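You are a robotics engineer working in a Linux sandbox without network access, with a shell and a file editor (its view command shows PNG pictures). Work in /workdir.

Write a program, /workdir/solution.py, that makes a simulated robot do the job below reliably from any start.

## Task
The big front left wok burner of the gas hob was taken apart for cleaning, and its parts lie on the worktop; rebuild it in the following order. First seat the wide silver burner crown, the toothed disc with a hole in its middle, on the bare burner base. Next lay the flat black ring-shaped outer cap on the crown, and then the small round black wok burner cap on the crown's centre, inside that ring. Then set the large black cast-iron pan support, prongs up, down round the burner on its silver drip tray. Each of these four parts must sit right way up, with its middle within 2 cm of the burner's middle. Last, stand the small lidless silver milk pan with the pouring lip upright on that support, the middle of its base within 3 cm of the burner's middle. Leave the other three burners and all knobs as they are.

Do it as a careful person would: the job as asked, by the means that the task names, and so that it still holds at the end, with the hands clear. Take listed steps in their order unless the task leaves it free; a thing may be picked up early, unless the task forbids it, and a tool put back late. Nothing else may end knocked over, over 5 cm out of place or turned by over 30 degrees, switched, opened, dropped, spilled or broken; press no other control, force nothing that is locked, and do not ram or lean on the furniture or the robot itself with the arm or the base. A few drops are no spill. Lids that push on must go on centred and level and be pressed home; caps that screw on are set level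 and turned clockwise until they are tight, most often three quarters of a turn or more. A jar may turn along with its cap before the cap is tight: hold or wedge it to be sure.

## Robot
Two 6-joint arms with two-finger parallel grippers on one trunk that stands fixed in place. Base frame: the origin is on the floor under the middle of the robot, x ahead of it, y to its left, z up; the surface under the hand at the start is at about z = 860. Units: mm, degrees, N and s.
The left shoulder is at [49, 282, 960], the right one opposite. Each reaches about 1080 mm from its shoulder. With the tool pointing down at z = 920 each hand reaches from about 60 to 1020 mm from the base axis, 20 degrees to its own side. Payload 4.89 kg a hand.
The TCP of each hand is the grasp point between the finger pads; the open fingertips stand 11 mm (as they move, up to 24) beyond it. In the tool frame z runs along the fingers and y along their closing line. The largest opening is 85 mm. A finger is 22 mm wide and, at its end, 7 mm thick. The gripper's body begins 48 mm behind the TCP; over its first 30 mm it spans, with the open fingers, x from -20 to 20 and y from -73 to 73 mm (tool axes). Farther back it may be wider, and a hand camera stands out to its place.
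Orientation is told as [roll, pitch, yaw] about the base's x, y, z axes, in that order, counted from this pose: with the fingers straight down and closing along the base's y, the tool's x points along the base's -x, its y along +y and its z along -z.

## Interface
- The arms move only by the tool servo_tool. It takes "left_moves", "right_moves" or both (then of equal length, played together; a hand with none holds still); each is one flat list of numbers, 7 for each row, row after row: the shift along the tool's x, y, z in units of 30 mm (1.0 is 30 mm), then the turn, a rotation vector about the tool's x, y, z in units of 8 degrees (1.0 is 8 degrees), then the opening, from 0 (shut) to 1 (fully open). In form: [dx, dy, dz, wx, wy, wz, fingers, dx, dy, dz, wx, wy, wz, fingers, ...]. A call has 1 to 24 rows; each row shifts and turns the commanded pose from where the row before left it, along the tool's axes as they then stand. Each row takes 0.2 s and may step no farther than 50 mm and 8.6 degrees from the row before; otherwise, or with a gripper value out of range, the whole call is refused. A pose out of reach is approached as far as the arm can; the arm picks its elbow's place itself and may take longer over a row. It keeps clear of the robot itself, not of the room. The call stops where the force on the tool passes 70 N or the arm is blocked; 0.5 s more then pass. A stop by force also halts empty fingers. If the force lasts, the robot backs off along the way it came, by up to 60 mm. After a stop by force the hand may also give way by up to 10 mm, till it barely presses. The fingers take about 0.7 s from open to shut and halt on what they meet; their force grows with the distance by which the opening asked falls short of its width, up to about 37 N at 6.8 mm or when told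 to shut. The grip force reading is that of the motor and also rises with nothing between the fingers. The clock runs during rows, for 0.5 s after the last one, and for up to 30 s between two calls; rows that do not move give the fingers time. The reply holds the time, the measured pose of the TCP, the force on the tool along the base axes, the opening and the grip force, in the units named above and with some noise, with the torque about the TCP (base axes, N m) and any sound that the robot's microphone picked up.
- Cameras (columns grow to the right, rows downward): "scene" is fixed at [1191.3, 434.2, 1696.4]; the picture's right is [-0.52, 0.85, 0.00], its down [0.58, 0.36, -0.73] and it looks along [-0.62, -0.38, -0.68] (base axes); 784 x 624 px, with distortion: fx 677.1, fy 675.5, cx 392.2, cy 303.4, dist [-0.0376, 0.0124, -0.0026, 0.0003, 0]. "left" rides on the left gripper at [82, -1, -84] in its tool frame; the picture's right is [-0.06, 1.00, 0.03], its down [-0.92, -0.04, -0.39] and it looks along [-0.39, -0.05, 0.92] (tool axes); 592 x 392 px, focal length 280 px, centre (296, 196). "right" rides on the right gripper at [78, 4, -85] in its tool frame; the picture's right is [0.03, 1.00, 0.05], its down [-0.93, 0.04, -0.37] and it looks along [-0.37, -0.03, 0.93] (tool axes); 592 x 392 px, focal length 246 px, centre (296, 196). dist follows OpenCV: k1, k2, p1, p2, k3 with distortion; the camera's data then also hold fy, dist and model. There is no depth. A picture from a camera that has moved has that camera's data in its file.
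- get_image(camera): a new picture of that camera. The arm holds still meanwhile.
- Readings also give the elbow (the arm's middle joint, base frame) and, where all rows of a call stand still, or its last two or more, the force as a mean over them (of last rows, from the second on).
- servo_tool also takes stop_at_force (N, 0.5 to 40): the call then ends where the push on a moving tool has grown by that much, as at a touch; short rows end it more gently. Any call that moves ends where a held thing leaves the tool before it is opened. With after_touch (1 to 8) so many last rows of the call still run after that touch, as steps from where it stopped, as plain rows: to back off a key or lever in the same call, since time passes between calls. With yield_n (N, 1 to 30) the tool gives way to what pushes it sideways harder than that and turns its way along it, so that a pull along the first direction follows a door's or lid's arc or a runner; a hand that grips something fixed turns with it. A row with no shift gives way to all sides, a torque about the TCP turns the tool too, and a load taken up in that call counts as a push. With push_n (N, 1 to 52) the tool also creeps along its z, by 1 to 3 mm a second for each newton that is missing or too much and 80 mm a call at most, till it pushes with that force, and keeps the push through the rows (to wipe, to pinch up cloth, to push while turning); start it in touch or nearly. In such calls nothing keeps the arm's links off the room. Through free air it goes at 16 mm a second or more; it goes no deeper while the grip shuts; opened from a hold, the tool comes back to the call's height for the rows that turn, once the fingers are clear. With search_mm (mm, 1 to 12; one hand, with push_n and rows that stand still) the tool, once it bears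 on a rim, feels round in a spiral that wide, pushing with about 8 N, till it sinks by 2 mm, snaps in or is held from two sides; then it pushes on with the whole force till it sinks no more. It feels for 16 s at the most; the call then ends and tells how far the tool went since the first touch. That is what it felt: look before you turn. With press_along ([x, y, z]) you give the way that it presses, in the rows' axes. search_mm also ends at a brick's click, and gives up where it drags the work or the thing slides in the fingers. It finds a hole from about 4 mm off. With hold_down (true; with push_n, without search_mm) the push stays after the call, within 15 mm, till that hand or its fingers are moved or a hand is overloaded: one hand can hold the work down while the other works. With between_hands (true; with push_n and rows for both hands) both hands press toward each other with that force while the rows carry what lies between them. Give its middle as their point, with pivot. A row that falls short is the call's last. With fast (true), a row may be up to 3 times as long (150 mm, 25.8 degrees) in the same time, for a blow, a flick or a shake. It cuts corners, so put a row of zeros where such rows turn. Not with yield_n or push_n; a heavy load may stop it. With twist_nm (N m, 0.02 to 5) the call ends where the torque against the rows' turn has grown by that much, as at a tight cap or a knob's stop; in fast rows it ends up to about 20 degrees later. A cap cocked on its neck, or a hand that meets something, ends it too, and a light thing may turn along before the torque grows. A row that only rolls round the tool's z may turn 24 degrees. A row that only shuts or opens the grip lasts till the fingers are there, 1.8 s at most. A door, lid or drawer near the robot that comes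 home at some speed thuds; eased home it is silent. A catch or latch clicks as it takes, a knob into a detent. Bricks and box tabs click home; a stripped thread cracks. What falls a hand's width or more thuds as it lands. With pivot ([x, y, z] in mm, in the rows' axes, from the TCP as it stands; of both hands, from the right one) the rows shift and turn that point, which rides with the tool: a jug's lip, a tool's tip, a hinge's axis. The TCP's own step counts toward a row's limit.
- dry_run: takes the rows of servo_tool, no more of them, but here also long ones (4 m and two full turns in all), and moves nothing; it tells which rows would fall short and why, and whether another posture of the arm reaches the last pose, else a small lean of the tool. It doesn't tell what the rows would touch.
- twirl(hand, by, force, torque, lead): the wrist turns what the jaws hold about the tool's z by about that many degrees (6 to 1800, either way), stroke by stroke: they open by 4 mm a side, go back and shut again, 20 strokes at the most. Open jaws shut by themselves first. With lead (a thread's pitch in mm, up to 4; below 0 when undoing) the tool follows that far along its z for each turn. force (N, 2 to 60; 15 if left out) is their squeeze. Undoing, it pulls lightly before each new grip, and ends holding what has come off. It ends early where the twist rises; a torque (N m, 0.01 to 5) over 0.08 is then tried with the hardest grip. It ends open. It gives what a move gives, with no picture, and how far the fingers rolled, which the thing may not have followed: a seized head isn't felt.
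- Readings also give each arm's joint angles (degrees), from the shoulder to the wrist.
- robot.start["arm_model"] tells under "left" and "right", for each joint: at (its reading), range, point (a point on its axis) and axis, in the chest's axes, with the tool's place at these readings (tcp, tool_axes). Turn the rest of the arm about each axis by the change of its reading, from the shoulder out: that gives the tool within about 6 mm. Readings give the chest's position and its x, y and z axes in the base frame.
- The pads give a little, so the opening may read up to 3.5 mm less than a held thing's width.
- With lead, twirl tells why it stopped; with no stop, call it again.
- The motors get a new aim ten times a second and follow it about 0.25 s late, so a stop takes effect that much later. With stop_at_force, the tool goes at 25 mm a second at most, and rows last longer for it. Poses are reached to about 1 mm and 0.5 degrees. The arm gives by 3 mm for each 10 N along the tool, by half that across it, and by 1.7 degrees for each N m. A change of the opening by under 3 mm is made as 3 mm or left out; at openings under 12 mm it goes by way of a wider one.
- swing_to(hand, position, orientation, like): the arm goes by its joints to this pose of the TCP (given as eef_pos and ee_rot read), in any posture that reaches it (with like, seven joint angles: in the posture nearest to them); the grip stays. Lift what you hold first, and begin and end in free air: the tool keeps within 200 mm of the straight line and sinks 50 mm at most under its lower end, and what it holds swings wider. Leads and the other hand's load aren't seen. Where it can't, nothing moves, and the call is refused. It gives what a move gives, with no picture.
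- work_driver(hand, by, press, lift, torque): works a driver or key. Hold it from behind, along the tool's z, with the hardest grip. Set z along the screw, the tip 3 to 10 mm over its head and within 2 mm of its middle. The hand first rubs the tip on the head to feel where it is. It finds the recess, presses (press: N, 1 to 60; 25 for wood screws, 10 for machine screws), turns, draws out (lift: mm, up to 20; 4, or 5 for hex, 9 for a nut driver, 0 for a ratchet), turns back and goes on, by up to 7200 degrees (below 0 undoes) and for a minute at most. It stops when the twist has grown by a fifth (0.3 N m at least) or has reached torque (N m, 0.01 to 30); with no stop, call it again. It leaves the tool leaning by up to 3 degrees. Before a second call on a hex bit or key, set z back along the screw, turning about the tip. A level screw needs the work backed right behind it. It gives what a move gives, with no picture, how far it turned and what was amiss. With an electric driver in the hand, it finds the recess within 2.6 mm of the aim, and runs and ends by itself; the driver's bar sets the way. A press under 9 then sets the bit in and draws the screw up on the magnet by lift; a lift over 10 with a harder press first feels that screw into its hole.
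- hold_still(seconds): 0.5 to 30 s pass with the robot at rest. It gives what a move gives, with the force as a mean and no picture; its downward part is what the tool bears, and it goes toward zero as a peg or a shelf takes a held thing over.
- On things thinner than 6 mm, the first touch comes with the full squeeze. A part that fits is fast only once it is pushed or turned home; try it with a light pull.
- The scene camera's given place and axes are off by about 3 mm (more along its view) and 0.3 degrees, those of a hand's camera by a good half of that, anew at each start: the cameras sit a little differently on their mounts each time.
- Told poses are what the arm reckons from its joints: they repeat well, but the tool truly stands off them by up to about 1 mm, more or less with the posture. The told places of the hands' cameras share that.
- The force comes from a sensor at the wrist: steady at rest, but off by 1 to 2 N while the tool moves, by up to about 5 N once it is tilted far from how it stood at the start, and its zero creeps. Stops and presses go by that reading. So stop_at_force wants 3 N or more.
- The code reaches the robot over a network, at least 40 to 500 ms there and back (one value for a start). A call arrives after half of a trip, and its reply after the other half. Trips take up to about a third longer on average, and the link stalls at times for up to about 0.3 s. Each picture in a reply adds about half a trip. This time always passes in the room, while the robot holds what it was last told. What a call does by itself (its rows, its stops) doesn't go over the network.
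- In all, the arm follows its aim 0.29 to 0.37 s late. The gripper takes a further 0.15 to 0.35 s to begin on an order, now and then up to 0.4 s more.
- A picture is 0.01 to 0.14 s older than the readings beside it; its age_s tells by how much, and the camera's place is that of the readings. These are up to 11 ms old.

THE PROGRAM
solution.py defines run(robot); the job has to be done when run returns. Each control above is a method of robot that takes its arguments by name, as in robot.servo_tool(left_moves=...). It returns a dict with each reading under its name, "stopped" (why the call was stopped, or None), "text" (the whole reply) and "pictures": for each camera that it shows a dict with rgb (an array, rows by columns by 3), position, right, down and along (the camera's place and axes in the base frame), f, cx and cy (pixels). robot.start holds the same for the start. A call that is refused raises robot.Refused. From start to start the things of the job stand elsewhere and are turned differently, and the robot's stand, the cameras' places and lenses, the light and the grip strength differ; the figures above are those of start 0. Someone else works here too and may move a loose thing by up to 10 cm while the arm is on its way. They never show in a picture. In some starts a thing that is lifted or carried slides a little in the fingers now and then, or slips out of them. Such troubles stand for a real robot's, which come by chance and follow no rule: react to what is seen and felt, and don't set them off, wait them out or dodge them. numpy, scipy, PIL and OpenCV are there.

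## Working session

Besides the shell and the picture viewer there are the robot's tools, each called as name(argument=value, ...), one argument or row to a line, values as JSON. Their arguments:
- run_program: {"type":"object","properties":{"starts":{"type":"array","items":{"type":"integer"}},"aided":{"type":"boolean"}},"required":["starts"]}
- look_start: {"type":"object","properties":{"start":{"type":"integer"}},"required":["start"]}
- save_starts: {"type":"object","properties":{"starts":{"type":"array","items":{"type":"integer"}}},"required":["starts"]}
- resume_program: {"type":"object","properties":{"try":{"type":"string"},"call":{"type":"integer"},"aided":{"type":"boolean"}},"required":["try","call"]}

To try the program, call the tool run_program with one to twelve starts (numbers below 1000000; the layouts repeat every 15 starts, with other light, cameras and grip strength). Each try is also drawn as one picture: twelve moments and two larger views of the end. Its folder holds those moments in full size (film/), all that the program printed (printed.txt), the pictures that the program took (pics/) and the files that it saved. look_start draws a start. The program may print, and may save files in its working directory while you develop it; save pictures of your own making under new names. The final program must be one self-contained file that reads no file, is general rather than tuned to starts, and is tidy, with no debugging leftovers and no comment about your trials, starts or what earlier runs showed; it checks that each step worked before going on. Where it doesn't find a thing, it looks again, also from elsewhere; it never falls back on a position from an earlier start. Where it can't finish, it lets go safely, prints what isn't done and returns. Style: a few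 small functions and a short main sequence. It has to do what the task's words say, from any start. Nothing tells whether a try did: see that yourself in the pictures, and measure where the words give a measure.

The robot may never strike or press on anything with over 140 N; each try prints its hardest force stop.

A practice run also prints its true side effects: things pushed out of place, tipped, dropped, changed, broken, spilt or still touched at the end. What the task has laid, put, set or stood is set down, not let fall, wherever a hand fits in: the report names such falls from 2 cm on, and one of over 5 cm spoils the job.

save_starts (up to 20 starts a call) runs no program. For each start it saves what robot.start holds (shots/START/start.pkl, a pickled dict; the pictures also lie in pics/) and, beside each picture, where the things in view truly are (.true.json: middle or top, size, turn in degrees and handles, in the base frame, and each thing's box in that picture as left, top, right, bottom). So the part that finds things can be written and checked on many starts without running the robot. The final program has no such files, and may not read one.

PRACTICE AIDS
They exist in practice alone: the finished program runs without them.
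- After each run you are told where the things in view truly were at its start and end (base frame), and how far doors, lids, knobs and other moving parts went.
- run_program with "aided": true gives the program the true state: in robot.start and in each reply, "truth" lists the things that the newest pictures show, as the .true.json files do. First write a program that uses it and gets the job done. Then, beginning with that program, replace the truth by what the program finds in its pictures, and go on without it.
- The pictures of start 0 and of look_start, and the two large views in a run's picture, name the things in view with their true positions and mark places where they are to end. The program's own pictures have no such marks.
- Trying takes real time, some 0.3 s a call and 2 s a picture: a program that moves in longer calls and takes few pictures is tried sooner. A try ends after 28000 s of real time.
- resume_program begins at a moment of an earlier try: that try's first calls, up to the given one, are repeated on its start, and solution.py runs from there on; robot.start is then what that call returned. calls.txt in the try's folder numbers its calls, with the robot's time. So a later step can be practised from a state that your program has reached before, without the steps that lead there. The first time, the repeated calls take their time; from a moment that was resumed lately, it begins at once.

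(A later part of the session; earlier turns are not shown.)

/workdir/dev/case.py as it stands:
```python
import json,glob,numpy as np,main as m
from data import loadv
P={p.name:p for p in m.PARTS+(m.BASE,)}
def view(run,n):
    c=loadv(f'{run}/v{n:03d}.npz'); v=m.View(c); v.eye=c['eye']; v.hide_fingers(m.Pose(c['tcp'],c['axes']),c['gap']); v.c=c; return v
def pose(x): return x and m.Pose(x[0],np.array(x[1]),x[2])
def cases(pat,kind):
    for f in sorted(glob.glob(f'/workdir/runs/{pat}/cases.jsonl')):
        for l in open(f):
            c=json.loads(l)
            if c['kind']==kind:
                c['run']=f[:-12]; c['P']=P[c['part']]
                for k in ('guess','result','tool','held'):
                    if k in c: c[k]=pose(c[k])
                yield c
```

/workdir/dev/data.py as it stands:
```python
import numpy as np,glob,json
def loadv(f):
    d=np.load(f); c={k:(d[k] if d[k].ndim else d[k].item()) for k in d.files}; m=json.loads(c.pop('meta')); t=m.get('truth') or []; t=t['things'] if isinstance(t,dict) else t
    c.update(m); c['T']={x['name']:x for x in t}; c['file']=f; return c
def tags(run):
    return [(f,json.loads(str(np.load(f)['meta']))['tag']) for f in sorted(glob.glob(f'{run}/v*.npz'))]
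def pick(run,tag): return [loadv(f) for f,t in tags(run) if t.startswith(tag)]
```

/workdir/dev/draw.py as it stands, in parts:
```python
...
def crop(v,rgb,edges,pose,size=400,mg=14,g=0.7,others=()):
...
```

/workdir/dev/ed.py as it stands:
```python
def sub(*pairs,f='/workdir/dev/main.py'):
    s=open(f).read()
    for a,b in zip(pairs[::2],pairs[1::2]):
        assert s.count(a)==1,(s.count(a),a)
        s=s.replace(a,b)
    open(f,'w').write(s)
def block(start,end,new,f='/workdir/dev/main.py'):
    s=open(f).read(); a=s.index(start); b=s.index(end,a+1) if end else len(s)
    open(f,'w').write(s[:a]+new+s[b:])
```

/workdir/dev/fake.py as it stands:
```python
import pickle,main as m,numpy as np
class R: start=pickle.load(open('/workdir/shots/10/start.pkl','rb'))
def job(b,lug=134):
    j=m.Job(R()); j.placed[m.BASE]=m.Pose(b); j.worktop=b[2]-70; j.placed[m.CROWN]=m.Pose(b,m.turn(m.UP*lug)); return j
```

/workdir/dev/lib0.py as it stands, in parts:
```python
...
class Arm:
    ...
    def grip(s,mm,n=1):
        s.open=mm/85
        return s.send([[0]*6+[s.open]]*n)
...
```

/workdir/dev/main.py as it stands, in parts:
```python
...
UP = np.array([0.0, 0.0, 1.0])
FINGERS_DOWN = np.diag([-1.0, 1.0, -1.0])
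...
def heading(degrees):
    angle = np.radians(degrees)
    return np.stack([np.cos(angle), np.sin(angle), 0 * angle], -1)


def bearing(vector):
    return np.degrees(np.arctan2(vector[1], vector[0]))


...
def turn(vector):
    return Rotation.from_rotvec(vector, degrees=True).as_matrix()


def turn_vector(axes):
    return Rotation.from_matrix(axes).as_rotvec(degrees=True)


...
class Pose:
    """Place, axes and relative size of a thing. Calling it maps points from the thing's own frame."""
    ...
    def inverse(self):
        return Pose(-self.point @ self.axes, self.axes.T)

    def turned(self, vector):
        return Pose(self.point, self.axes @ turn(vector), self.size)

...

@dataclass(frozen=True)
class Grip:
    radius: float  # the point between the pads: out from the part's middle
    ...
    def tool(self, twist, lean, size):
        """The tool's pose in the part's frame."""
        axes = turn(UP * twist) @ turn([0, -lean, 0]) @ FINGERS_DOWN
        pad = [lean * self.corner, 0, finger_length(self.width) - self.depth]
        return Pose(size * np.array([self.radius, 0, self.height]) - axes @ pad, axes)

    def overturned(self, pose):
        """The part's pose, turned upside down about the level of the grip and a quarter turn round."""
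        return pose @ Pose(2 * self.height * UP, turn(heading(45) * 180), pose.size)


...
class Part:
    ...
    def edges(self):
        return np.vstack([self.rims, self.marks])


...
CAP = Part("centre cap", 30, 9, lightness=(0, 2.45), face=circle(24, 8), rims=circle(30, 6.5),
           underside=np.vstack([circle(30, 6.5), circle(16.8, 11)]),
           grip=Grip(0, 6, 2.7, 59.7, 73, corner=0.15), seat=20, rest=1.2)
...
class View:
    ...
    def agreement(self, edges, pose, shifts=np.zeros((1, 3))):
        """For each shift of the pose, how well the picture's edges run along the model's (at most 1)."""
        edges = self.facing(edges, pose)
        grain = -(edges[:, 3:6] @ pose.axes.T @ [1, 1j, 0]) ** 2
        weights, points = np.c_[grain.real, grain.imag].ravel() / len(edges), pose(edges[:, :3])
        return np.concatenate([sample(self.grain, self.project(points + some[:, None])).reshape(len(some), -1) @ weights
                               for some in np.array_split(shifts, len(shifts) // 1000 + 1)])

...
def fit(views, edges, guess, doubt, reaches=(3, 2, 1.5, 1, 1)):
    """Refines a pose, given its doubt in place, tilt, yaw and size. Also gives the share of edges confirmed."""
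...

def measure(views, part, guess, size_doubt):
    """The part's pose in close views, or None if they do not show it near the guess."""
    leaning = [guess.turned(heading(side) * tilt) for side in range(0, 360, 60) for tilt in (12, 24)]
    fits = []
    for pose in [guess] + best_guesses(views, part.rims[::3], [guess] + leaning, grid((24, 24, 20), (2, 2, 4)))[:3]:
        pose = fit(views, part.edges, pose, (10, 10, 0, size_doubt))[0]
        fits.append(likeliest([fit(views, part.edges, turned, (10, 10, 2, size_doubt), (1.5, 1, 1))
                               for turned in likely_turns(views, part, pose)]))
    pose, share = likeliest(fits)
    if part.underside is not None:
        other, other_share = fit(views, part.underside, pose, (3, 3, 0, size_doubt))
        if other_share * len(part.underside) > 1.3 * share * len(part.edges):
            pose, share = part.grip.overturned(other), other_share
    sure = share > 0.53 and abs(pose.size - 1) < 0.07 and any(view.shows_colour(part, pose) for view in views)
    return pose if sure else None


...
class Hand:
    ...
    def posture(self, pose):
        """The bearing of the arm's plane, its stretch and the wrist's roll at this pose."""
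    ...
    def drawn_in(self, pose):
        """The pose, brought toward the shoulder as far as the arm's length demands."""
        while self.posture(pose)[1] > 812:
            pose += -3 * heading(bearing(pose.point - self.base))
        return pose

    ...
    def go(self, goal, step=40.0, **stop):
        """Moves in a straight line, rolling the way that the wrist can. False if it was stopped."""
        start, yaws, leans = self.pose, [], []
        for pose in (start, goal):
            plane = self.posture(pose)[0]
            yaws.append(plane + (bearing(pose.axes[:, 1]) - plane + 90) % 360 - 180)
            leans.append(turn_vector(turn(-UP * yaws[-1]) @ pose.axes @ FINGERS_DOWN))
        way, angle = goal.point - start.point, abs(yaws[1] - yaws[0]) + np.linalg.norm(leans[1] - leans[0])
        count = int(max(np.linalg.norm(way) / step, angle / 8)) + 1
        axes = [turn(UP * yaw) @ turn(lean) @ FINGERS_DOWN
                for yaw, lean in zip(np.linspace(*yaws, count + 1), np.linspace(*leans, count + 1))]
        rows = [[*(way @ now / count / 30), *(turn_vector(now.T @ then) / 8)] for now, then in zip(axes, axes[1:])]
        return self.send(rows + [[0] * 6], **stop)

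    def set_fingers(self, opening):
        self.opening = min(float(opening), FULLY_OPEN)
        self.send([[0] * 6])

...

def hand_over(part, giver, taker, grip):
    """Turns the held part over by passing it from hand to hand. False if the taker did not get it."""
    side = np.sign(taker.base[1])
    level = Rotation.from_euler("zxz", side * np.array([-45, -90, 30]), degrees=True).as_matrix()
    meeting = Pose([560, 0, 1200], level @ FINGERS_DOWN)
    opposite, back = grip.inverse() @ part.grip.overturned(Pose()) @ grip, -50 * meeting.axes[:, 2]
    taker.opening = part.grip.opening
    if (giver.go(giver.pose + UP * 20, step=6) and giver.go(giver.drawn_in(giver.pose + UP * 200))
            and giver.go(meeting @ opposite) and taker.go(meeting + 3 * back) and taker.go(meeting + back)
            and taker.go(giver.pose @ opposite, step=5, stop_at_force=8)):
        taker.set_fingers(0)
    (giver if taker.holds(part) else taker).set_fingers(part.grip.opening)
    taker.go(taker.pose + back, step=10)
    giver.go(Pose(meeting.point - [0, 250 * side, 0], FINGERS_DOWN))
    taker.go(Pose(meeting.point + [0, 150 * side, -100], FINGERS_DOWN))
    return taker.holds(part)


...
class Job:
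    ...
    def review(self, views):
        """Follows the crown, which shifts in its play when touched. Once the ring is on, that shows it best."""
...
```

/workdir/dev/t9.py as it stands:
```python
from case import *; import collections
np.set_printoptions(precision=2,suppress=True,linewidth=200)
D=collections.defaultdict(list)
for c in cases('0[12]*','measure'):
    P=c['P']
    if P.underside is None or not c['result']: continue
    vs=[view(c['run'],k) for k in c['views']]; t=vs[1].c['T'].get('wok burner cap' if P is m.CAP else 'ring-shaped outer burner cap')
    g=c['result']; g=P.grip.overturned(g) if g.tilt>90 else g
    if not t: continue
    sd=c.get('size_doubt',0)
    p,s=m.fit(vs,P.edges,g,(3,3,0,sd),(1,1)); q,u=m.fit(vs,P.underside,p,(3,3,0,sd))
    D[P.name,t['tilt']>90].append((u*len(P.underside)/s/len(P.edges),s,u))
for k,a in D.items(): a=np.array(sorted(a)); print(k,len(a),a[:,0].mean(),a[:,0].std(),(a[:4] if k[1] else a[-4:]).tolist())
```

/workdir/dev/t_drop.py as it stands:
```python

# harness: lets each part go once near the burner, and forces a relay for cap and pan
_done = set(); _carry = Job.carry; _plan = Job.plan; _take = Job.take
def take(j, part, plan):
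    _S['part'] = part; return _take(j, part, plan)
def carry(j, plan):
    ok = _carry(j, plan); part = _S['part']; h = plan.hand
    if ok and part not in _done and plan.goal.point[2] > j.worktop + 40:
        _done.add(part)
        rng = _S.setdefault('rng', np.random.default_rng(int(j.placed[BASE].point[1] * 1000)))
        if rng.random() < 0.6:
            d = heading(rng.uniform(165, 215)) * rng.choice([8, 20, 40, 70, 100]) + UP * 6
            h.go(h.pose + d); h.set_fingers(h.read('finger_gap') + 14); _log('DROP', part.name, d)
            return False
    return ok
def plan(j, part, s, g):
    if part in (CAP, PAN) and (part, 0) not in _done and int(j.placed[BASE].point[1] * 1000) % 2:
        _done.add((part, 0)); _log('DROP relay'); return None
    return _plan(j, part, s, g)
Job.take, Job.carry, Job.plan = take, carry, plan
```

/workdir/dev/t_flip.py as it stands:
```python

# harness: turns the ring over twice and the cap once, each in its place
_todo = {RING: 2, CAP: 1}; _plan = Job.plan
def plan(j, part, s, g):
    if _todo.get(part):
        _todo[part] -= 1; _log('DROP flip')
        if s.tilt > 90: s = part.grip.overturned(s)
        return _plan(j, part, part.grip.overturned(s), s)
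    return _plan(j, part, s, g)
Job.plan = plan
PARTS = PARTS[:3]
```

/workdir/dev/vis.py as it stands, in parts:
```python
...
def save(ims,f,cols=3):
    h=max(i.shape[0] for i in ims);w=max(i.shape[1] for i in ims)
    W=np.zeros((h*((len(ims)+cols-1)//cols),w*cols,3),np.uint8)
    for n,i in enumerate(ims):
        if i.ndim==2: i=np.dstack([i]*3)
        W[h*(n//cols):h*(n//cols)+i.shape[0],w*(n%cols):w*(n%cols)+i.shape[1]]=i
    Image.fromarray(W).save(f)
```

```bash
cd /workdir/dev && python - <<'E'
from ed import *
sub('''            plane = self.posture(pose)[0]
            yaws.append(plane + (bearing(pose.axes[:, 1]) - plane + 90) % 360 - 180)
            leans.append(turn_vector(turn(-UP * yaws[-1]) @ pose.axes @ FINGERS_DOWN))
''','''            plane = self.posture(pose)[0]
            leans.append(heading(bearing(pose.axes[:, 2]) - 90) * (180 - pose.tilt))
            yaws.append(plane + (bearing(turn(-leans[-1]) @ pose.axes[:, 1]) - plane + 90) % 360 - 180)
''','[turn(UP * yaw) @ turn(lean) @ FINGERS_DOWN','[turn(lean) @ turn(UP * yaw) @ FINGERS_DOWN')
block('def hand_over','@dataclass\nclass Plan','''def hand_over(part, giver, taker, grip, yaw=0):
    """Turns the held part over by passing it from hand to hand. False if the taker did not get it."""
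    side = np.sign(taker.base[1])
    meeting = Pose([580, 0, 1200], turn(heading(-60 * side - 90) * 90) @ turn(UP * yaw) @ FINGERS_DOWN)
    opposite, back = grip.inverse() @ part.grip.overturned(Pose()) @ grip, -50 * meeting.axes[:, 2]
    taker.opening = part.grip.opening
    if (giver.go(giver.pose + UP * 20, step=6) and giver.go(giver.drawn_in(giver.pose + UP * 150))
            and giver.go(meeting @ opposite) and taker.go(meeting + 3 * back) and taker.go(meeting + back)
            and taker.go(giver.pose @ opposite, step=5, stop_at_force=8)):
        taker.set_fingers(0)
    (giver if taker.holds(part) else taker).set_fingers(part.grip.opening)
    taker.go(taker.pose + back, step=10)
    giver.go(Pose(meeting.point - [0, 300 * side, 0], FINGERS_DOWN))
    taker.go(Pose(meeting.point + [0, 150 * side, -100], FINGERS_DOWN))
    return taker.holds(part)


''')
E
cat > t10.py <<'E'
import main as m, numpy as np
from fake import job
np.set_printoptions(precision=0,suppress=True,linewidth=200)
J=job([900,200,920])
class H(m.Hand):
    pose=None
    def send(s,rows,**k):
        L=[]
        for r in rows:
            s.pose=s.pose@m.Pose(np.array(r[:3])*30,m.turn(np.array(r[3:])*8.)); pl,st,ro=s.posture(s.pose)
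            w2=90-np.degrees(np.arcsin(abs(s.pose.axes[:,2]@m.heading(pl+90))))
            L.append([st,ro,w2,np.linalg.norm(r[3:])*80])
        L=np.array(L); A[s.side].append([L[:,0].min(),L[:,0].max(),abs(L[:,1]).max(),L[:,2].min(),L[:,3].max()]); return True
    def holds(s,p): return True
for h in J.hands: h.__class__=H
for g,t in (J.hands,J.hands[::-1]):
  for Y in range(-105,106,30):
      A={'left':[],'right':[]}
      for lean in (-20,0,20):
       for yaw in (-80,80):
        t.pose=t.home; g.pose=m.Pose([520,-100,880],m.turn(m.UP*(yaw+m.bearing(np.array([520,-100,0])-g.base)))@m.FINGERS_DOWN)
        m.hand_over(m.CAP,g,t,m.CAP.grip.tool(90,lean,1),Y)
      print(g.side,Y,*[np.array([a[:,0].min(),a[:,1].max(),a[:,2].max(),a[:,3].min(),a[:,4].max()]) for a in (np.array(A[g.side]),np.array(A[t.side]))])
E
python t10.py
sed -i 's/,s,u))/,np.mean([v.agreement(P.underside,q) for v in vs])\/np.mean([v.agreement(P.edges,p) for v in vs])))/; s/(a\[:4\] if k\[1\] else a\[-4:\]).tolist()/a.min(0),a.max(0),a.prod(1).min(),a.prod(1).max()/' t9.py; python t9.py
```

```text
left -105 [570. 789. 110.   9.  64.] [304. 606. 165.  15.  55.]
left -75 [605. 764.  95.  22.  64.] [302. 606. 135.  15.  56.]
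left -45 [605. 813.  91.  26.  63.] [304. 606. 105.  15.  59.]
left -15 [557. 847.  91.  15.  70.] [306. 606.  75.  16.  65.]
left 15 [504. 856.  91.   1.  70.] [306. 606.  51.  16.  65.]
left 45 [510. 836. 148.   2.  69.] [304. 606.  68.  15.  59.]
left 75 [570. 789. 164.   9.  64.] [302. 606.  86.  15.  56.]
left 105 [605. 764. 180.  22.  58.] [304. 606. 107.  15.  55.]
right -105 [474. 852. 116.   1.  62.] [304. 606. 106.  15.  55.]
right -75 [474. 843. 146.  13.  63.] [302. 606.  86.  15.  56.]
right -45 [474. 809. 164.  26.  66.] [304. 606.  67.  15.  59.]
right -15 [474. 761. 180.  26.  63.] [306. 606.  51.  16.  65.]
right 15 [474. 786. 179.  15.  72.] [306. 606.  75.  16.  65.]
right 45 [474. 832. 172.   5.  70.] [304. 606. 105.  15.  59.]
right 75 [474. 852. 170.   1.  69.] [302. 606. 135.  15.  56.]
right 105 [474. 843. 124.  13.  63.] [304. 606. 165.  15.  55.]
('ring cap', False) 134 0.7198312651755204 0.11960867578006235 [0.5  0.78] [1.09 0.99] 0.417926737003695 1.0829946067065974
('centre cap', False) 119 1.0869452051755761 0.06761237013422723 [0.99 0.49] [1.34 0.56] 0.48801527899815267 0.6806192642961473
('centre cap', True) 7 1.8529693399156844 0.04444712601780822 [1.8  0.84] [1.91 0.92] 1.541800324627765 1.7338571626954533
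('ring cap', True) 11 1.6224379647861829 0.1284918147324818 [1.43 1.08] [1.8  1.32] 1.5601360960565267 1.9927477621348586
```

```bash
cd /workdir/dev && python - <<'E'
from ed import *
sub('grip, yaw=0):','grip):','Pose([580, 0, 1200]','Pose([570, 0, 1200]','turn(UP * yaw) @ FINGERS_DOWN)\n    opposite','turn(UP * 65 * side) @ FINGERS_DOWN)\n    opposite',
'''    opposite, back = grip.inverse() @ part.grip.overturned(Pose()) @ grip, -50 * meeting.axes[:, 2]
''','''    opposite = grip.inverse() @ part.grip.overturned(Pose()).turned(UP * 90 * side) @ grip
    back = -50 * meeting.axes[:, 2]
''',
'''about the level of the grip and a quarter turn round."""
        return pose @ Pose(2 * self.height * UP, turn(heading(45) * 180), pose.size)''','''about the level of the grip."""
        return pose @ Pose(2 * self.height * UP, turn([180, 0, 0]), pose.size)''',
'''        other, other_share = fit(views, part.underside, pose, (3, 3, 0, size_doubt))
        if other_share * len(part.underside) > 1.3 * share * len(part.edges):
            pose, share = part.grip.overturned(other), other_share
''','''        other, other_share = fit(views, part.underside, pose, (3, 3, 0, size_doubt))
        if evidence(views, part.underside, other) * other_share > 1.3 * evidence(views, part.edges, pose) * share:
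            pose, share = part.grip.overturned(other), other_share
''',
'''def measure(views''','''def evidence(views, edges, pose):
    return len(edges) * sum(view.agreement(edges, pose)[0] for view in views)


def measure(views''')
E
sed -i 's/range(-105,106,30)/[0]/; s/,1),Y)/,1))/; s/(-20,0,20)/(-30,-20,0,20,30)/' t10.py; python t10.py; cat main.py dbg.py t_flip.py > ../solution.py; sed -i 's/{RING: 2, CAP: 1}/{RING: 1, CAP: 1}/' t_flip.py ../solution.py
```

```text
left 0 [605. 772. 107.  25.  67.] [294. 599. 125.  15.  56.]
right 0 [474. 772. 107.  26.  67.] [294. 599. 125.  15.  56.]
```

run_program(
  starts=[26],
  aided=true,
)

```text
start 26: the program ran to its end; ended at 435 s after 207 calls; force stops 0; side effects: none; picture: runs/025_start26/film.png
truly, at the start (base frame, mm): wok burner crown middle [602.0, 171.0, 869.0], turned 128.0 degrees; wok burner base top [875.0, 212.0, 925.0], turned -87.0 degrees; ring-shaped outer burner cap middle [496.0, -46.0, 857.0], turned 67.0 degrees; wok burner head top [602.0, 171.0, 874.0], turned 128.0 degrees; wok burner cap middle [542.0, -241.0, 859.0], turned -121.0 degrees; large pan support middle [554.0, 439.0, 882.0], turned -113.0 degrees; wok burner drip tray top [875.0, 212.0, 913.0], turned -87.0 degrees; milk pan middle [557.0, -472.0, 904.0], turned -105.0 degrees; wok burner top [554.0, 439.0, 910.0], turned -112.0 degrees; small burner knob middle [803.0, -137.0, 933.0], turned to 0.0 degrees (shut 0.0, open 180.0); small burner knob top middle [803.0, -137.0, 921.0], slid to -0.0 (shut 0.0, open 3.0); back right burner knob middle [800.0, -76.0, 933.0], turned to 0.0 degrees (shut 0.0, open 180.0); back right burner knob top middle [800.0, -76.0, 921.0], slid to -0.0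 (shut 0.0, open 3.0); back left burner knob middle [796.0, -15.0, 933.0], turned to 0.0 degrees (shut 0.0, open 180.0); back left burner knob top middle [796.0, -15.0, 921.0], slid to -0.0 (shut 0.0, open 3.0); wok burner knob middle [793.0, 45.0, 933.0], turned to 0.0 degrees (shut 0.0, open 180.0)
truly, at the end (base frame, mm): wok burner crown middle [875.0, 211.0, 939.0], turned 130.0 degrees; wok burner base top [875.0, 212.0, 925.0], turned -87.0 degrees; ring-shaped outer burner cap middle [874.0, 212.0, 944.0], turned 104.0 degrees; wok burner head top [875.0, 211.0, 944.0], turned 130.0 degrees; wok burner cap middle [874.0, 212.0, 949.0], turned -78.0 degrees; large pan support middle [554.0, 439.0, 882.0], turned -113.0 degrees; wok burner drip tray top [875.0, 212.0, 913.0], turned -87.0 degrees; milk pan middle [557.0, -472.0, 904.0], turned -105.0 degrees; wok burner top [554.0, 439.0, 910.0], turned -112.0 degrees; sponge middle [457.0, 749.0, 871.0]; measuring jug middle [595.0, -774.0, 927.0], turned -72.0 degrees
truly, parts that move: small burner knob turns from 0 (shut) to 180 (open) degrees: 0 at the start, 0 to 0 on the way, -0 at the end; small burner knob top slides from 0 (shut) to 3 (open) mm: -0 at the start, -0 to -0 on the way, -0 at the end; back right burner knob turns from 0 (shut) to 180 (open) degrees: 0 at the start, 0 to 0 on the way, -0 at the end; back right burner knob top slides from 0 (shut) to 3 (open) mm: -0 at the start, -0 to -0 on the way, -0 at the end; back left burner knob turns from 0 (shut) to 180 (open) degrees: 0 at the start, 0 to 0 on the way, 0 at the end; back left burner knob top slides from 0 (shut) to 3 (open) mm: -0 at the start, -0 to -0 on the way, -0 at the end; wok burner knob turns from 0 (shut) to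 180 (open) degrees: 0 at the start, 0 to 0 on the way, 0 at the end; battery drawer slides from 0 (shut) to 82 (open) mm: 0 at the start, 0 to 0 on the way, 0 at the end
end 435.0 s, 40 pictures
```

```bash
cd /workdir && python dev/dig.py 025 | sed -E 's/(herr|err|low)\([^)]*\) ?//g' | cut -c1-600; sed -n '/DROP/,$p' runs/025_start26/log.txt | grep " side \|SHORT\|blocked" | sed -E 's/ +/ /g' | cut -c1-150 | head -24
```

```text
start26 P 0.8 crown | DROP(relay) PR -5.5 PR pre(v24 2.5 0.55) slid(3,1°) 0.0 ring | DROP(relay) PR -4.4 PR 0.4 centre |
 115 side right True [ 0.6 -0.2 0.1] [-0.1 0.1 0.1] [ 5.6 56.3 0. 16.4 -17.1 24.5 35.1] gap 24.3 [-0.1 -3.5 -1.4]
 120 side left True [-1. 0.6 -1.8] [ 0.1 0. -0.2] [-10.2 3.4 0. 133.4 226.6 19.8 124.6] gap 41.9 [ 0.8 -0.4 -1.5]
 121 side left True [ 0.7 0.1 -0.2] [ 0.2 -0.1 0.1] [ 5. 13.2 0. 121. 224.1 34.9 125. ] gap 41.9 [ 0.6 -0.5 -1.5]
 124 side left True [-0.1 -1.1 -0.3] [-0. 0.3 -0.2] [ 11.1 18.1 0. 114.2 222.2 41.4 124.6] gap 41.9 [ 1. -0.5 -1.9]
 130 side left True [-0.5 -0.2 -0.8] [ 0.2 0. -0.2] [ 5.4 13.2 0. 121.1 224.1 35.7 124.5] gap 24.0 [ 0.7 -0.6 -1.5]
 171 SHORT [-3.6 -0.1 -2. ]
 175 SHORT [-0.6 -0.9 -2.5]
 204 side right True [ 0.1 0.4 -0.1] [ 0. -0.2 0. ] [ 5.6 56.1 0. 17.1 -17.2 24.3 34.7] gap 22.7 [ 0.5 -4.1 -1.5]
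 209 side left True [ 0.7 -0.4 -0.7] [-0.2 0.1 0.3] [ -9.9 3.6 0. 133.1 226.9 20.3 125.4] gap 41.9 [ 1. -0.4 -1.9]
 211 side left True [-0.7 0.2 0.3] [-0.1 -0.1 -0.3] [ 5.1 13.2 0. 121.2 224.6 35.1 124.9] gap 41.9 [ 0.5 -0.2 -1.8]
 214 side left True [ 0.3 0.6 -0.4] [0.1 0.1 0. ] [ 10.5 17.9 0. 114.4 221.9 40.5 124.7] gap 41.9 [ 0.3 0.2 -2.1]
 219 side left True [-0.1 -0.3 -0.3] [0.2 0. 0. ] [ 4.9 13. 0. 121.2 223.6 34.8 124.6] gap 22.7 [ 1.1 -0.8 -1.6]
 290 side right True [ 0.1 -0.2 0.8] [-0.2 0. 0. ] [ 4.3 39.2 0. 49.2 -1.9 25.9 34.7] gap 59.5 [ 0.2 -3.7 -1.4]
 295 side left True [1.8 1.3 0.4] [-0.2 0.4 0.1] [-10.1 3.3 0. 133.1 226.2 20.3 124.9] gap 73.3 [ 0.5 -0.5 -1.6]
 296 side left True [-1.1 -0.6 0. ] [ 0.1 -0.1 0.1] [ 5.2 13.1 0. 121.2 224.3 35.1 125. ] gap 73.3 [ 0.7 -0.6 -2.2]
 300 side left True [ 0.7 -0.1 0.4] [ 0.1 -0.3 0.1] [ 10.8 18.1 0. 114.1 222.1 40.7 125.1] gap 73.3 [ 0.7 -0.5 -1.7]
 306 side left True [ 0.6 -0.3 0. ] [0. 0. 0.] [ 5.2 13.1 0. 121. 223.8 35.3 124.9] gap 59.5 [ 0.7 -1.1 -1.8]
 350 SHORT [ 0. -0.6 3.2]
 379 side right True [ 0.5 -0.5 1.3] [-0.1 -0.1 0. ] [ 4.2 39.2 0. 49.2 -2. 25.9 34.6] gap 60.2 [ 0.6 -3.6 -1. ]
 384 side left True [ 0.3 -0.4 -1.2] [ 0.2 0.2 -0.4] [-10. 3.3 0. 133.2 225.7 20. 123.9] gap 73.3 [ 0.9 -0.2 -1.8]
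 386 side left True [0.3 0.1 0.5] [-0.2 -0.2 0.2] [ 5.1 13.3 0. 121. 224.7 35.1 125.5] gap 73.3 [ 0.6 -0.7 -2.1]
 389 side left True [0.4 0.5 0. ] [0.2 0. 0.1] [ 10.7 17.8 0. 114.1 221.5 40.7 124.8] gap 73.3 [ 0.7 -0.4 -1.8]
 395 side left True [ 0.2 -1.2 0. ] [-0.1 -0. -0. ] [ 5.3 12.7 0. 121.1 222.9 35.3 124.5] gap 60.2 [ 1.4 -0.6 -2. ]
 435 SHORT [-1.1 -2.4 1.1]
```

```bash
cd /workdir/dev && sed -i 's/Pose(\[570, 0, 1200\]/Pose([555, 0, 1180]/' main.py && python t10.py && cp main.py main_v4.py
cat main.py dbg.py t_drop.py > ../solution.py
```

```text
left 0 [605. 755. 108.  25.  67.] [271. 576. 125.  14.  56.]
right 0 [474. 753. 108.  26.  67.] [271. 576. 125.  14.  56.]
```

run_program(
  starts=[1,9,12,6],
  aided=true,
)

```text
start 1: the program ran to its end; ended at 1188 s after 724 calls; force stops 0; side effects: none; picture: runs/026_start1/film.png
truly, at the start (base frame, mm): wok burner crown middle [517.0, 194.0, 877.0], turned -91.0 degrees; wok burner base top [877.0, 282.0, 933.0], turned -84.0 degrees; ring-shaped outer burner cap middle [492.0, -33.0, 865.0], turned 78.0 degrees; wok burner head top [517.0, 194.0, 882.0], turned -91.0 degrees; wok burner cap middle [522.0, -175.0, 867.0], turned -102.0 degrees; large pan support middle [482.0, 418.0, 890.0], turned -152.0 degrees; wok burner drip tray top [877.0, 282.0, 921.0], turned -84.0 degrees; milk pan middle [667.0, -387.0, 912.0], turned -79.0 degrees; wok burner top [482.0, 418.0, 918.0], turned -151.0 degrees; back right burner knob middle [816.0, -10.0, 941.0], turned to 0.0 degrees (shut 0.0, open 180.0); small burner knob middle [822.0, -70.0, 941.0], turned to 0.0 degrees (shut 0.0, open 180.0); back left burner knob middle [810.0, 51.0, 941.0], turned to 0.0 degrees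 (shut 0.0, open 180.0); back right burner knob top middle [816.0, -10.0, 929.0], slid to -0.0 (shut 0.0, open 3.0); small burner knob top middle [822.0, -70.0, 929.0], slid to -0.0 (shut 0.0, open 3.0); back left burner knob top middle [810.0, 51.0, 929.0], slid to -0.0 (shut 0.0, open 3.0); battery middle [771.0, 457.0, 893.0], turned -99.0 degrees
truly, at the end (base frame, mm): wok burner crown middle [939.0, 494.0, 877.0], turned -90.0 degrees; wok burner base top [877.0, 282.0, 933.0], turned -84.0 degrees; ring-shaped outer burner cap middle [939.0, 495.0, 882.0], turned 21.0 degrees; wok burner head top [939.0, 494.0, 882.0], turned -90.0 degrees; wok burner cap middle [611.0, 188.0, 867.0], turned -92.0 degrees; large pan support middle [483.0, 419.0, 890.0], turned -105.0 degrees; wok burner drip tray top [877.0, 282.0, 921.0], turned -84.0 degrees; milk pan middle [667.0, -387.0, 912.0], turned -79.0 degrees; wok burner top [483.0, 419.0, 918.0], turned -104.0 degrees; measuring jug middle [575.0, -631.0, 935.0], turned -126.0 degrees; sponge middle [410.0, 760.0, 879.0]
truly, parts that move: back right burner knob turns from 0 (shut) to 180 (open) degrees: 0 at the start, 0 to 0 on the way, 0 at the end; small burner knob turns from 0 (shut) to 180 (open) degrees: 0 at the start, 0 to 0 on the way, 0 at the end; back left burner knob turns from 0 (shut) to 180 (open) degrees: 0 at the start, 0 to 0 on the way, 0 at the end; back right burner knob top slides from 0 (shut) to 3 (open) mm: -0 at the start, -0 to -0 on the way, -0 at the end; small burner knob top slides from 0 (shut) to 3 (open) mm: -0 at the start, -0 to -0 on the way, -0 at the end; back left burner knob top slides from 0 (shut) to 3 (open) mm: -0 at the start, -0 to -0 on the way, -0 at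 the end; battery drawer slides from 0 (shut) to 82 (open) mm: 0 at the start, 0 to 0 on the way, 0 at the end; wok burner knob turns from 0 (shut) to 180 (open) degrees: 0 at the start, 0 to 0 on the way, 0 at the end
Stopped: the ring cap could not be seated. Not in place: ring cap, centre cap, pan support, milk pan
end 1188.5 s, 219 pictures

start 9: the program ran to its end; ended at 625 s after 358 calls; force stops 0; side effects: none; picture: runs/026_start9/film.png
truly, at the start (base frame, mm): wok burner crown middle [574.0, 144.0, 865.0], turned -1.0 degrees; wok burner base top [904.0, 201.0, 920.0], turned -88.0 degrees; ring-shaped outer burner cap middle [635.0, -60.0, 852.0], turned -64.0 degrees; wok burner head top [574.0, 144.0, 870.0], turned -1.0 degrees; wok burner cap middle [501.0, -354.0, 855.0], turned -69.0 degrees; large pan support middle [507.0, 423.0, 878.0], turned 128.0 degrees; wok burner drip tray top [904.0, 201.0, 908.0], turned -88.0 degrees; milk pan middle [685.0, -491.0, 900.0], turned -75.0 degrees; wok burner top [507.0, 423.0, 906.0], turned 129.0 degrees; small burner knob middle [828.0, -147.0, 929.0], turned to 0.0 degrees (shut 0.0, open 180.0); small burner knob top middle [828.0, -147.0, 916.0], slid to -0.0 (shut 0.0, open 3.0); back right burner knob middle [825.0, -86.0, 929.0], turned to 0.0 degrees (shut 0.0, open 180.0); back right burner knob top middle [825.0, -86.0, 916.0], slid to -0.0 (shut 0.0, open 3.0); back left burner knob middle [823.0, -25.0, 929.0], turned to 0.0 degrees (shut 0.0, open 180.0); back left burner knob top middle [823.0, -25.0, 916.0], slid to -0.0 (shut 0.0, open 3.0); wok burner knob middle [821.0, 36.0, 929.0], turned to 0.0 degrees (shut 0.0, open 180.0)
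truly, at the end (base frame, mm): wok burner crown middle [905.0, 201.0, 935.0], turned 118.0 degrees; wok burner base top [904.0, 201.0, 920.0], turned -88.0 degrees; ring-shaped outer burner cap middle [905.0, 201.0, 940.0], turned 39.0 degrees; wok burner head top [905.0, 201.0, 940.0], turned 118.0 degrees; large pan support middle [904.0, 201.0, 936.0], turned -65.0 degrees; wok burner drip tray top [904.0, 201.0, 908.0], turned -88.0 degrees; milk pan middle [894.0, 275.0, 1013.0], turned 100.0 degrees; wok burner top [904.0, 201.0, 964.0], turned -64.0 degrees; measuring jug middle [552.0, -715.0, 923.0], turned -142.0 degrees; sponge middle [513.0, 745.0, 867.0]
truly, parts that move: small burner knob turns from 0 (shut) to 180 (open) degrees: 0 at the start, 0 to 0 on the way, 0 at the end; small burner knob top slides from 0 (shut) to 3 (open) mm: -0 at the start, -0 to -0 on the way, -0 at the end; back right burner knob turns from 0 (shut) to 180 (open) degrees: 0 at the start, 0 to 0 on the way, 0 at the end; back right burner knob top slides from 0 (shut) to 3 (open) mm: -0 at the start, -0 to -0 on the way, -0 at the end; back left burner knob turns from 0 (shut) to 180 (open) degrees: 0 at the start, 0 to 0 on the way, 0 at the end; back left burner knob top slides from 0 (shut) to 3 (open) mm: -0 at the start, -0 to -0 on the way, -0 at the end; wok burner knob turns from 0 (shut) to 180 (open) degrees: 0 at the start, 0 to 0 on the way, 0 at the end; battery drawer slides from 0 (shut) to 82 (open) mm: 0 at the start, 0 to 0 on the way, 0 at the end
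end 624.9 s, 104 pictures

start 12: the program ran to its end; ended at 918 s after 514 calls; force stops 0; side effects: milk pan was dropped, not set down; picture: runs/026_start12/film.png
truly, at the start (base frame, mm): wok burner crown middle [536.0, 142.0, 871.0], turned 0.0 degrees; wok burner base top [935.0, 165.0, 926.0], turned -93.0 degrees; ring-shaped outer burner cap middle [638.0, -19.0, 858.0], turned -87.0 degrees; wok burner head top [536.0, 142.0, 876.0], turned 0.0 degrees; wok burner cap middle [553.0, -152.0, 861.0], turned 62.0 degrees; large pan support middle [599.0, 350.0, 884.0], turned 161.0 degrees; wok burner drip tray top [935.0, 165.0, 914.0], turned -93.0 degrees; milk pan middle [552.0, -410.0, 906.0], turned -85.0 degrees; wok burner top [599.0, 350.0, 912.0], turned 162.0 degrees
truly, at the end (base frame, mm): wok burner crown middle [936.0, 165.0, 941.0], turned 70.0 degrees; wok burner base top [935.0, 165.0, 926.0], turned -93.0 degrees; ring-shaped outer burner cap middle [936.0, 164.0, 946.0], turned -24.0 degrees; wok burner head top [936.0, 165.0, 946.0], turned 70.0 degrees; wok burner cap middle [936.0, 165.0, 951.0], turned 3.0 degrees; large pan support middle [935.0, 165.0, 942.0], turned 155.0 degrees; wok burner drip tray top [935.0, 165.0, 914.0], turned -93.0 degrees; milk pan middle [732.0, 421.0, 896.0], turned 104.0 degrees; wok burner top [935.0, 165.0, 970.0], turned 156.0 degrees; measuring jug middle [505.0, -784.0, 929.0], turned -98.0 degrees; sponge middle [594.0, 709.0, 873.0]
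truly, parts that move: small burner knob turns from 0 (shut) to 180 (open) degrees: 0 at the start, 0 to 0 on the way, 0 at the end; back right burner knob turns from 0 (shut) to 180 (open) degrees: 0 at the start, 0 to 0 on the way, 0 at the end; small burner knob top slides from 0 (shut) to 3 (open) mm: -0 at the start, -0 to -0 on the way, -0 at the end; back right burner knob top slides from 0 (shut) to 3 (open) mm: -0 at the start, -0 to -0 on the way, -0 at the end; back left burner knob turns from 0 (shut) to 180 (open) degrees: 0 at the start, 0 to 0 on the way, 0 at the end; back left burner knob top slides from 0 (shut) to 3 (open) mm: -0 at the start, -0 to -0 on the way, -0 at the end; wok burner knob turns from 0 (shut) to 180 (open) degrees: 0 at the start, 0 to 0 on the way, 0 at the end; battery drawer slides from 0 (shut) to 82 (open) mm: 0 at the start, 0 to 0 on the way, 0 at the end
Stopped: the milk pan was not found. Not in place: milk pan
end 917.5 s, 162 pictures

start 6: the program ran to its end; ended at 759 s after 405 calls; force stops 0; side effects: none; picture: runs/026_start6/film.png
truly, at the start (base frame, mm): wok burner crown middle [511.0, 187.0, 878.0], turned -76.0 degrees; wok burner base top [882.0, 271.0, 934.0], turned -85.0 degrees; ring-shaped outer burner cap middle [518.0, -18.0, 866.0], turned 172.0 degrees; wok burner head top [511.0, 187.0, 883.0], turned -76.0 degrees; wok burner cap middle [500.0, -150.0, 868.0], turned -53.0 degrees; large pan support middle [492.0, 485.0, 891.0], turned 90.0 degrees; wok burner drip tray top [882.0, 271.0, 922.0], turned -85.0 degrees; milk pan middle [659.0, -273.0, 913.0], turned -83.0 degrees; wok burner top [492.0, 485.0, 919.0], turned 91.0 degrees; battery middle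 [745.0, 520.0, 894.0], turned -106.0 degrees; battery drawer middle [795.0, 276.0, 880.0], slid to 0.0 (shut 0.0, open 82.0); wok burner knob middle [806.0, 102.0, 943.0], turned to 0.0 degrees (shut 0.0, open 180.0); wok burner knob top middle [806.0, 102.0, 930.0], slid to -0.0 (shut 0.0, open 3.0); battery middle [822.0, 530.0, 894.0], turned -127.0 degrees
truly, at the end (base frame, mm): wok burner crown middle [882.0, 270.0, 948.0], turned 6.0 degrees; wok burner base top [882.0, 271.0, 934.0], turned -85.0 degrees; ring-shaped outer burner cap middle [881.0, 270.0, 953.0], turned -118.0 degrees; wok burner head top [882.0, 270.0, 953.0], turned 6.0 degrees; large pan support middle [885.0, 272.0, 949.0], turned 13.0 degrees; milk pan middle [874.0, 345.0, 1026.0], turned 100.0 degrees; wok burner top [885.0, 272.0, 977.0], turned 14.0 degrees; measuring jug middle [590.0, -764.0, 936.0], turned -27.0 degrees
truly, parts that move: battery drawer slides from 0 (shut) to 82 (open) mm: 0 at the start, 0 to 0 on the way, 0 at the end; wok burner knob turns from 0 (shut) to 180 (open) degrees: 0 at the start, 0 to 0 on the way, 0 at the end; wok burner knob top slides from 0 (shut) to 3 (open) mm: -0 at the start, -0 to -0 on the way, -0 at the end; small burner knob turns from 0 (shut) to 180 (open) degrees: 0 at the start, 0 to 0 on the way, 0 at the end; small burner knob top slides from 0 (shut) to 3 (open) mm: -0 at the start, -0 to -0 on the way, -0 at the end; back right burner knob turns from 0 (shut) to 180 (open) degrees: 0 at the start, 0 to 0 on the way, 0 at the end; back right burner knob top slides from 0 (shut) to 3 (open) mm: -0 at the start, -0 to -0 on the way, -0 at the end; back left burner knob turns from 0 (shut) to 180 (open) degrees: 0 at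 the start, 0 to 0 on the way, 0 at the end
end 758.5 s, 111 pictures
```

```bash
cd /workdir && python dev/dig.py 026 | sed -E 's/(herr|err|low|slid)\([^)]*\) ?//g' | cut -c1-900
```

```text
start1 P -0.6 crown | P DROP([-7.9 1.3 6. ]) MISS(v21 0.40) P SLIP MISS(v34 0.40) crown | P -0.4 ring | DROP(relay) P -0.7 P DROP([-7.9 -1.2 6. ]) centre | P DROP([-18.9 -6.5  6. ]) NOT([-12.8  -6.1  13.8] tilt 10.9) P 1.8 NOT([0.2 1.8 4. ] tilt 6.0) P notake MISS(v77 0.48) MISS(v86 0.23) MISS(v88 0.42) MISS(v97 0.36) MISS(v99 0.24) MISS(v101 0.25) MISS(v103 0.30) MISS(v105 0.30) MISS(v107 0.29) MISS(v109 0.30) MISS(v111 0.26) MISS(v113 0.17) MISS(v122 0.47) MISS(v124 0.27) MISS(v126 0.27) MISS(v135 0.31) P pre(v139 2.8 0.82) SLIP notake P pre(v142 2.4 0.77) -6.7 MISS(v145 0.29) NOT([  0.2   0.4 -17.2] tilt 2.7) P pre(v147 2.7 0.88) -6.6 MISS(v150 0.32) NOT([  0.3  -0.7 -17.1] tilt 2.2) P pre(v152 2.8 0.90) SLIP MISS(v154 0.40) MISS(v165 0.29) P notake P notake P notake P notake Pl5 notake P notake Pl10 notake Pl15 notake P notake P notake P notake P notake P notake Pl10 notake Pl5 notak
start12 Pl5 DROP([-99.7  7.7  6. ]) MISS(v14 0.48) Pl5 -1.4 crown | Pl5 -0.5 ring | DROP(relay) P -1.1 Pl15 DROP([-90.7 -42.2  6. ]) MISS(v46 0.93) P 0.2 ring | Pl15 2.6 2.7 0.6 centre | P DROP([-20.  -0.4  6. ]) NOT([-13.5   4.9  13.9] tilt 10.8) Pl10 0.3 centre | P -1.6 pan | DROP(relay) PR 0.6 P DROP([-99.9  3.7  6. ]) MISS(v98 0.19) MISS(v107 0.44) MISS(v116 0.50) MISS(v118 0.30) MISS(v120 0.21) MISS(v122 0.23) MISS(v124 0.29) MISS(v126 0.29) MISS(v128 0.26) MISS(v130 0.25) MISS(v132 0.31) MISS(v141 0.43) MISS(v150 0.27) MISS(v152 0.51) MISS(v161 0.45)
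start6 P DROP([-90.1 -43.5  6. ]) MISS(v14 0.37) P 1.0 P 0.9 crown | P DROP([-65.5 -24.6  6. ]) MISS(v41 0.49) P -1.3 ring | DROP(relay) P -0.8 P -0.7 centre | P DROP([-19.7  3.6  6. ]) NOT([-13.5  -4.8  14.1] tilt 11.0) P 0.0 centre | P -1.0 pan | DROP(relay) PR -2.6 P DROP([-98.8 15.6  6. ]) MISS(v96 0.15) P -0.8 milk |
start9 P notake MISS(v13 0.25) P DROP([-39.  -8.8  6. ]) MISS(v26 0.38) P 0.8 crown | P -0.9 ring | DROP(relay) P SLIP Pl5 0.1 centre | P SLIP MISS(v64 0.27) P 0.1 pan | DROP(relay) PR 1.0 P SLIP MISS(v89 0.19) P 0.9 milk |
```

```bash
cd /workdir/dev && python - <<'E'
from case import *
run='/workdir/runs/026_start1'
for n in (64,67,70,74,77,135,137,139,140,142,143,145):
    v=view(run,n)
    print(n,[(t['name'][:4]+t['name'][-3:],*[int(x) for x in t['centre']],t.get('tilt')) for t in v.c['T'].values() if t['name'] in('wok burner crown','ring-shaped outer burner cap','wok burner cap')])
E
sed -n '/measure v133/,/measure v145/p' ../runs/026_start1/log.txt | grep -v "sighted\|SHORT" | sed -E 's/ yaw [-0-9.]+//g; s/ size [0-9.]+//; s/ +/ /g; s/the force on the tool changed by as much as//;s/sh [0-9. ]+//' | cut -c1-130 | tail -22
```

```text
64 [('wok own', 877, 282, 947, 0), ('ringcap', 878, 283, 952, 0), ('wok cap', 879, 282, 957, 0)]
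67 [('wok own', 876, 282, 947, 0), ('ringcap', 875, 281, 952, 0), ('wok cap', 875, 281, 957, 0)]
70 [('wok own', 876, 282, 947, 0), ('ringcap', 875, 281, 952, 0), ('wok cap', 875, 281, 957, 0)]
74 [('wok own', 876, 282, 947, 0), ('ringcap', 875, 281, 952, 0), ('wok cap', 875, 281, 957, 0)]
77 [('wok own', 937, 498, 877, 0), ('ringcap', 937, 499, 882, 0), ('wok cap', 937, 499, 887, 0)]
135 [('wok own', 937, 498, 877, 0), ('ringcap', 937, 499, 882, 0), ('wok cap', 937, 499, 887, 0)]
137 [('wok own', 937, 498, 877, 0), ('ringcap', 937, 499, 882, 0), ('wok cap', 937, 499, 887, 0)]
139 [('wok own', 937, 498, 877, 0), ('ringcap', 937, 499, 882, 0), ('wok cap', 937, 499, 887, 0)]
140 [('wok own', 939, 493, 877, 0), ('ringcap', 939, 494, 882, 0), ('wok cap', 940, 493, 887, 0)]
142 [('wok own', 939, 493, 877, 0), ('ringcap', 939, 494, 882, 0), ('wok cap', 940, 493, 887, 0)]
143 [('wok own', 939, 494, 877, 0), ('ringcap', 940, 494, 882, 0), ('wok cap', 940, 493, 888, 0)]
145 [('wok own', 939, 494, 877, 0), ('ringcap', 940, 494, 882, 0), ('wok cap', 874, 280, 941, 0)]
```

```bash
cd /workdir/dev && sed -n '/measure v7[12]/,/measure v77/p' ../runs/026_start1/log.txt | grep -v "sighted" | sed -E 's/ size [0-9.]+//; s/ +/ /g; s/the force on the tool changed by as much as//' | cut -c1-150 | tail -12; python - <<'E'
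from case import *; from draw import *
run='/workdir/runs/026_start1'; ims=[]
c=[c for c in cases('026_start1','measure') if c['views'][0]==74][0]
for n in (74,75,76,77):
    v=view(run,n); ims.append(crop(v,v.c['rgb'],m.CAP.edges[::2],c['result'],300,mg=25))
    print(n,[(t['name'][:4]+t['name'][-3:],*[int(x) for x in t['centre']],t.get('yaw')) for t in v.c['T'].values() if t['name'] in('wok burner crown','wok burner cap')])
save(ims,'/workdir/pics/x.png',4)
E
```

```text
 451 measure v72 pan support [483.1 419.7 862.3] tilt 0.6 yaw 120 sh 0.81 | TRUE [483. 419. 862.2] tilt 0 yaw -105.0
 457 measure v74 centre cap [874.5 282.2 957.1] tilt 6.0 yaw 70 sh 0.63 | TRUE [875. 281. 952.5] tilt 0 yaw -75.0
 457 measure v74 ring cap [874.8 281.5 950.2] tilt 0.3 yaw 70 sh 0.83 | TRUE [875. 281. 949.9] tilt 0 yaw 40.0
 457 NOT SEATED centre cap [0.2 1.8 4. ] tilt 6.0
 457 plan centre cap ('left', 'sides -110 -110 lean 0 twist 90') goal [874.3 280.4 953.1]
 462 pre v76 [-1.5 -0.3 1. ] 0.75
 469 slow end - aim [0.7 0. 0.2] F [ 0.3 0. -0.6]
 472 take False gap 0.0 N 83.8 off [-0.6 -0.4 10.6]
 476 SHORT [ -0.2 0.3 -12.1]
 481 measure v77 centre cap None sh 0.48 | TRUE [937. 499. 882.5] tilt 0 yaw -95.0
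74 [('wok own', 876, 282, 947, -70.0), ('wok cap', 875, 281, 957, -75.0)]
75 [('wok own', 876, 282, 947, -70.0), ('wok cap', 875, 281, 957, -75.0)]
76 [('wok own', 876, 282, 947, -70.0), ('wok cap', 875, 281, 957, -75.0)]
77 [('wok own', 937, 498, 877, -87.0), ('wok cap', 937, 499, 887, -95.0)]
```

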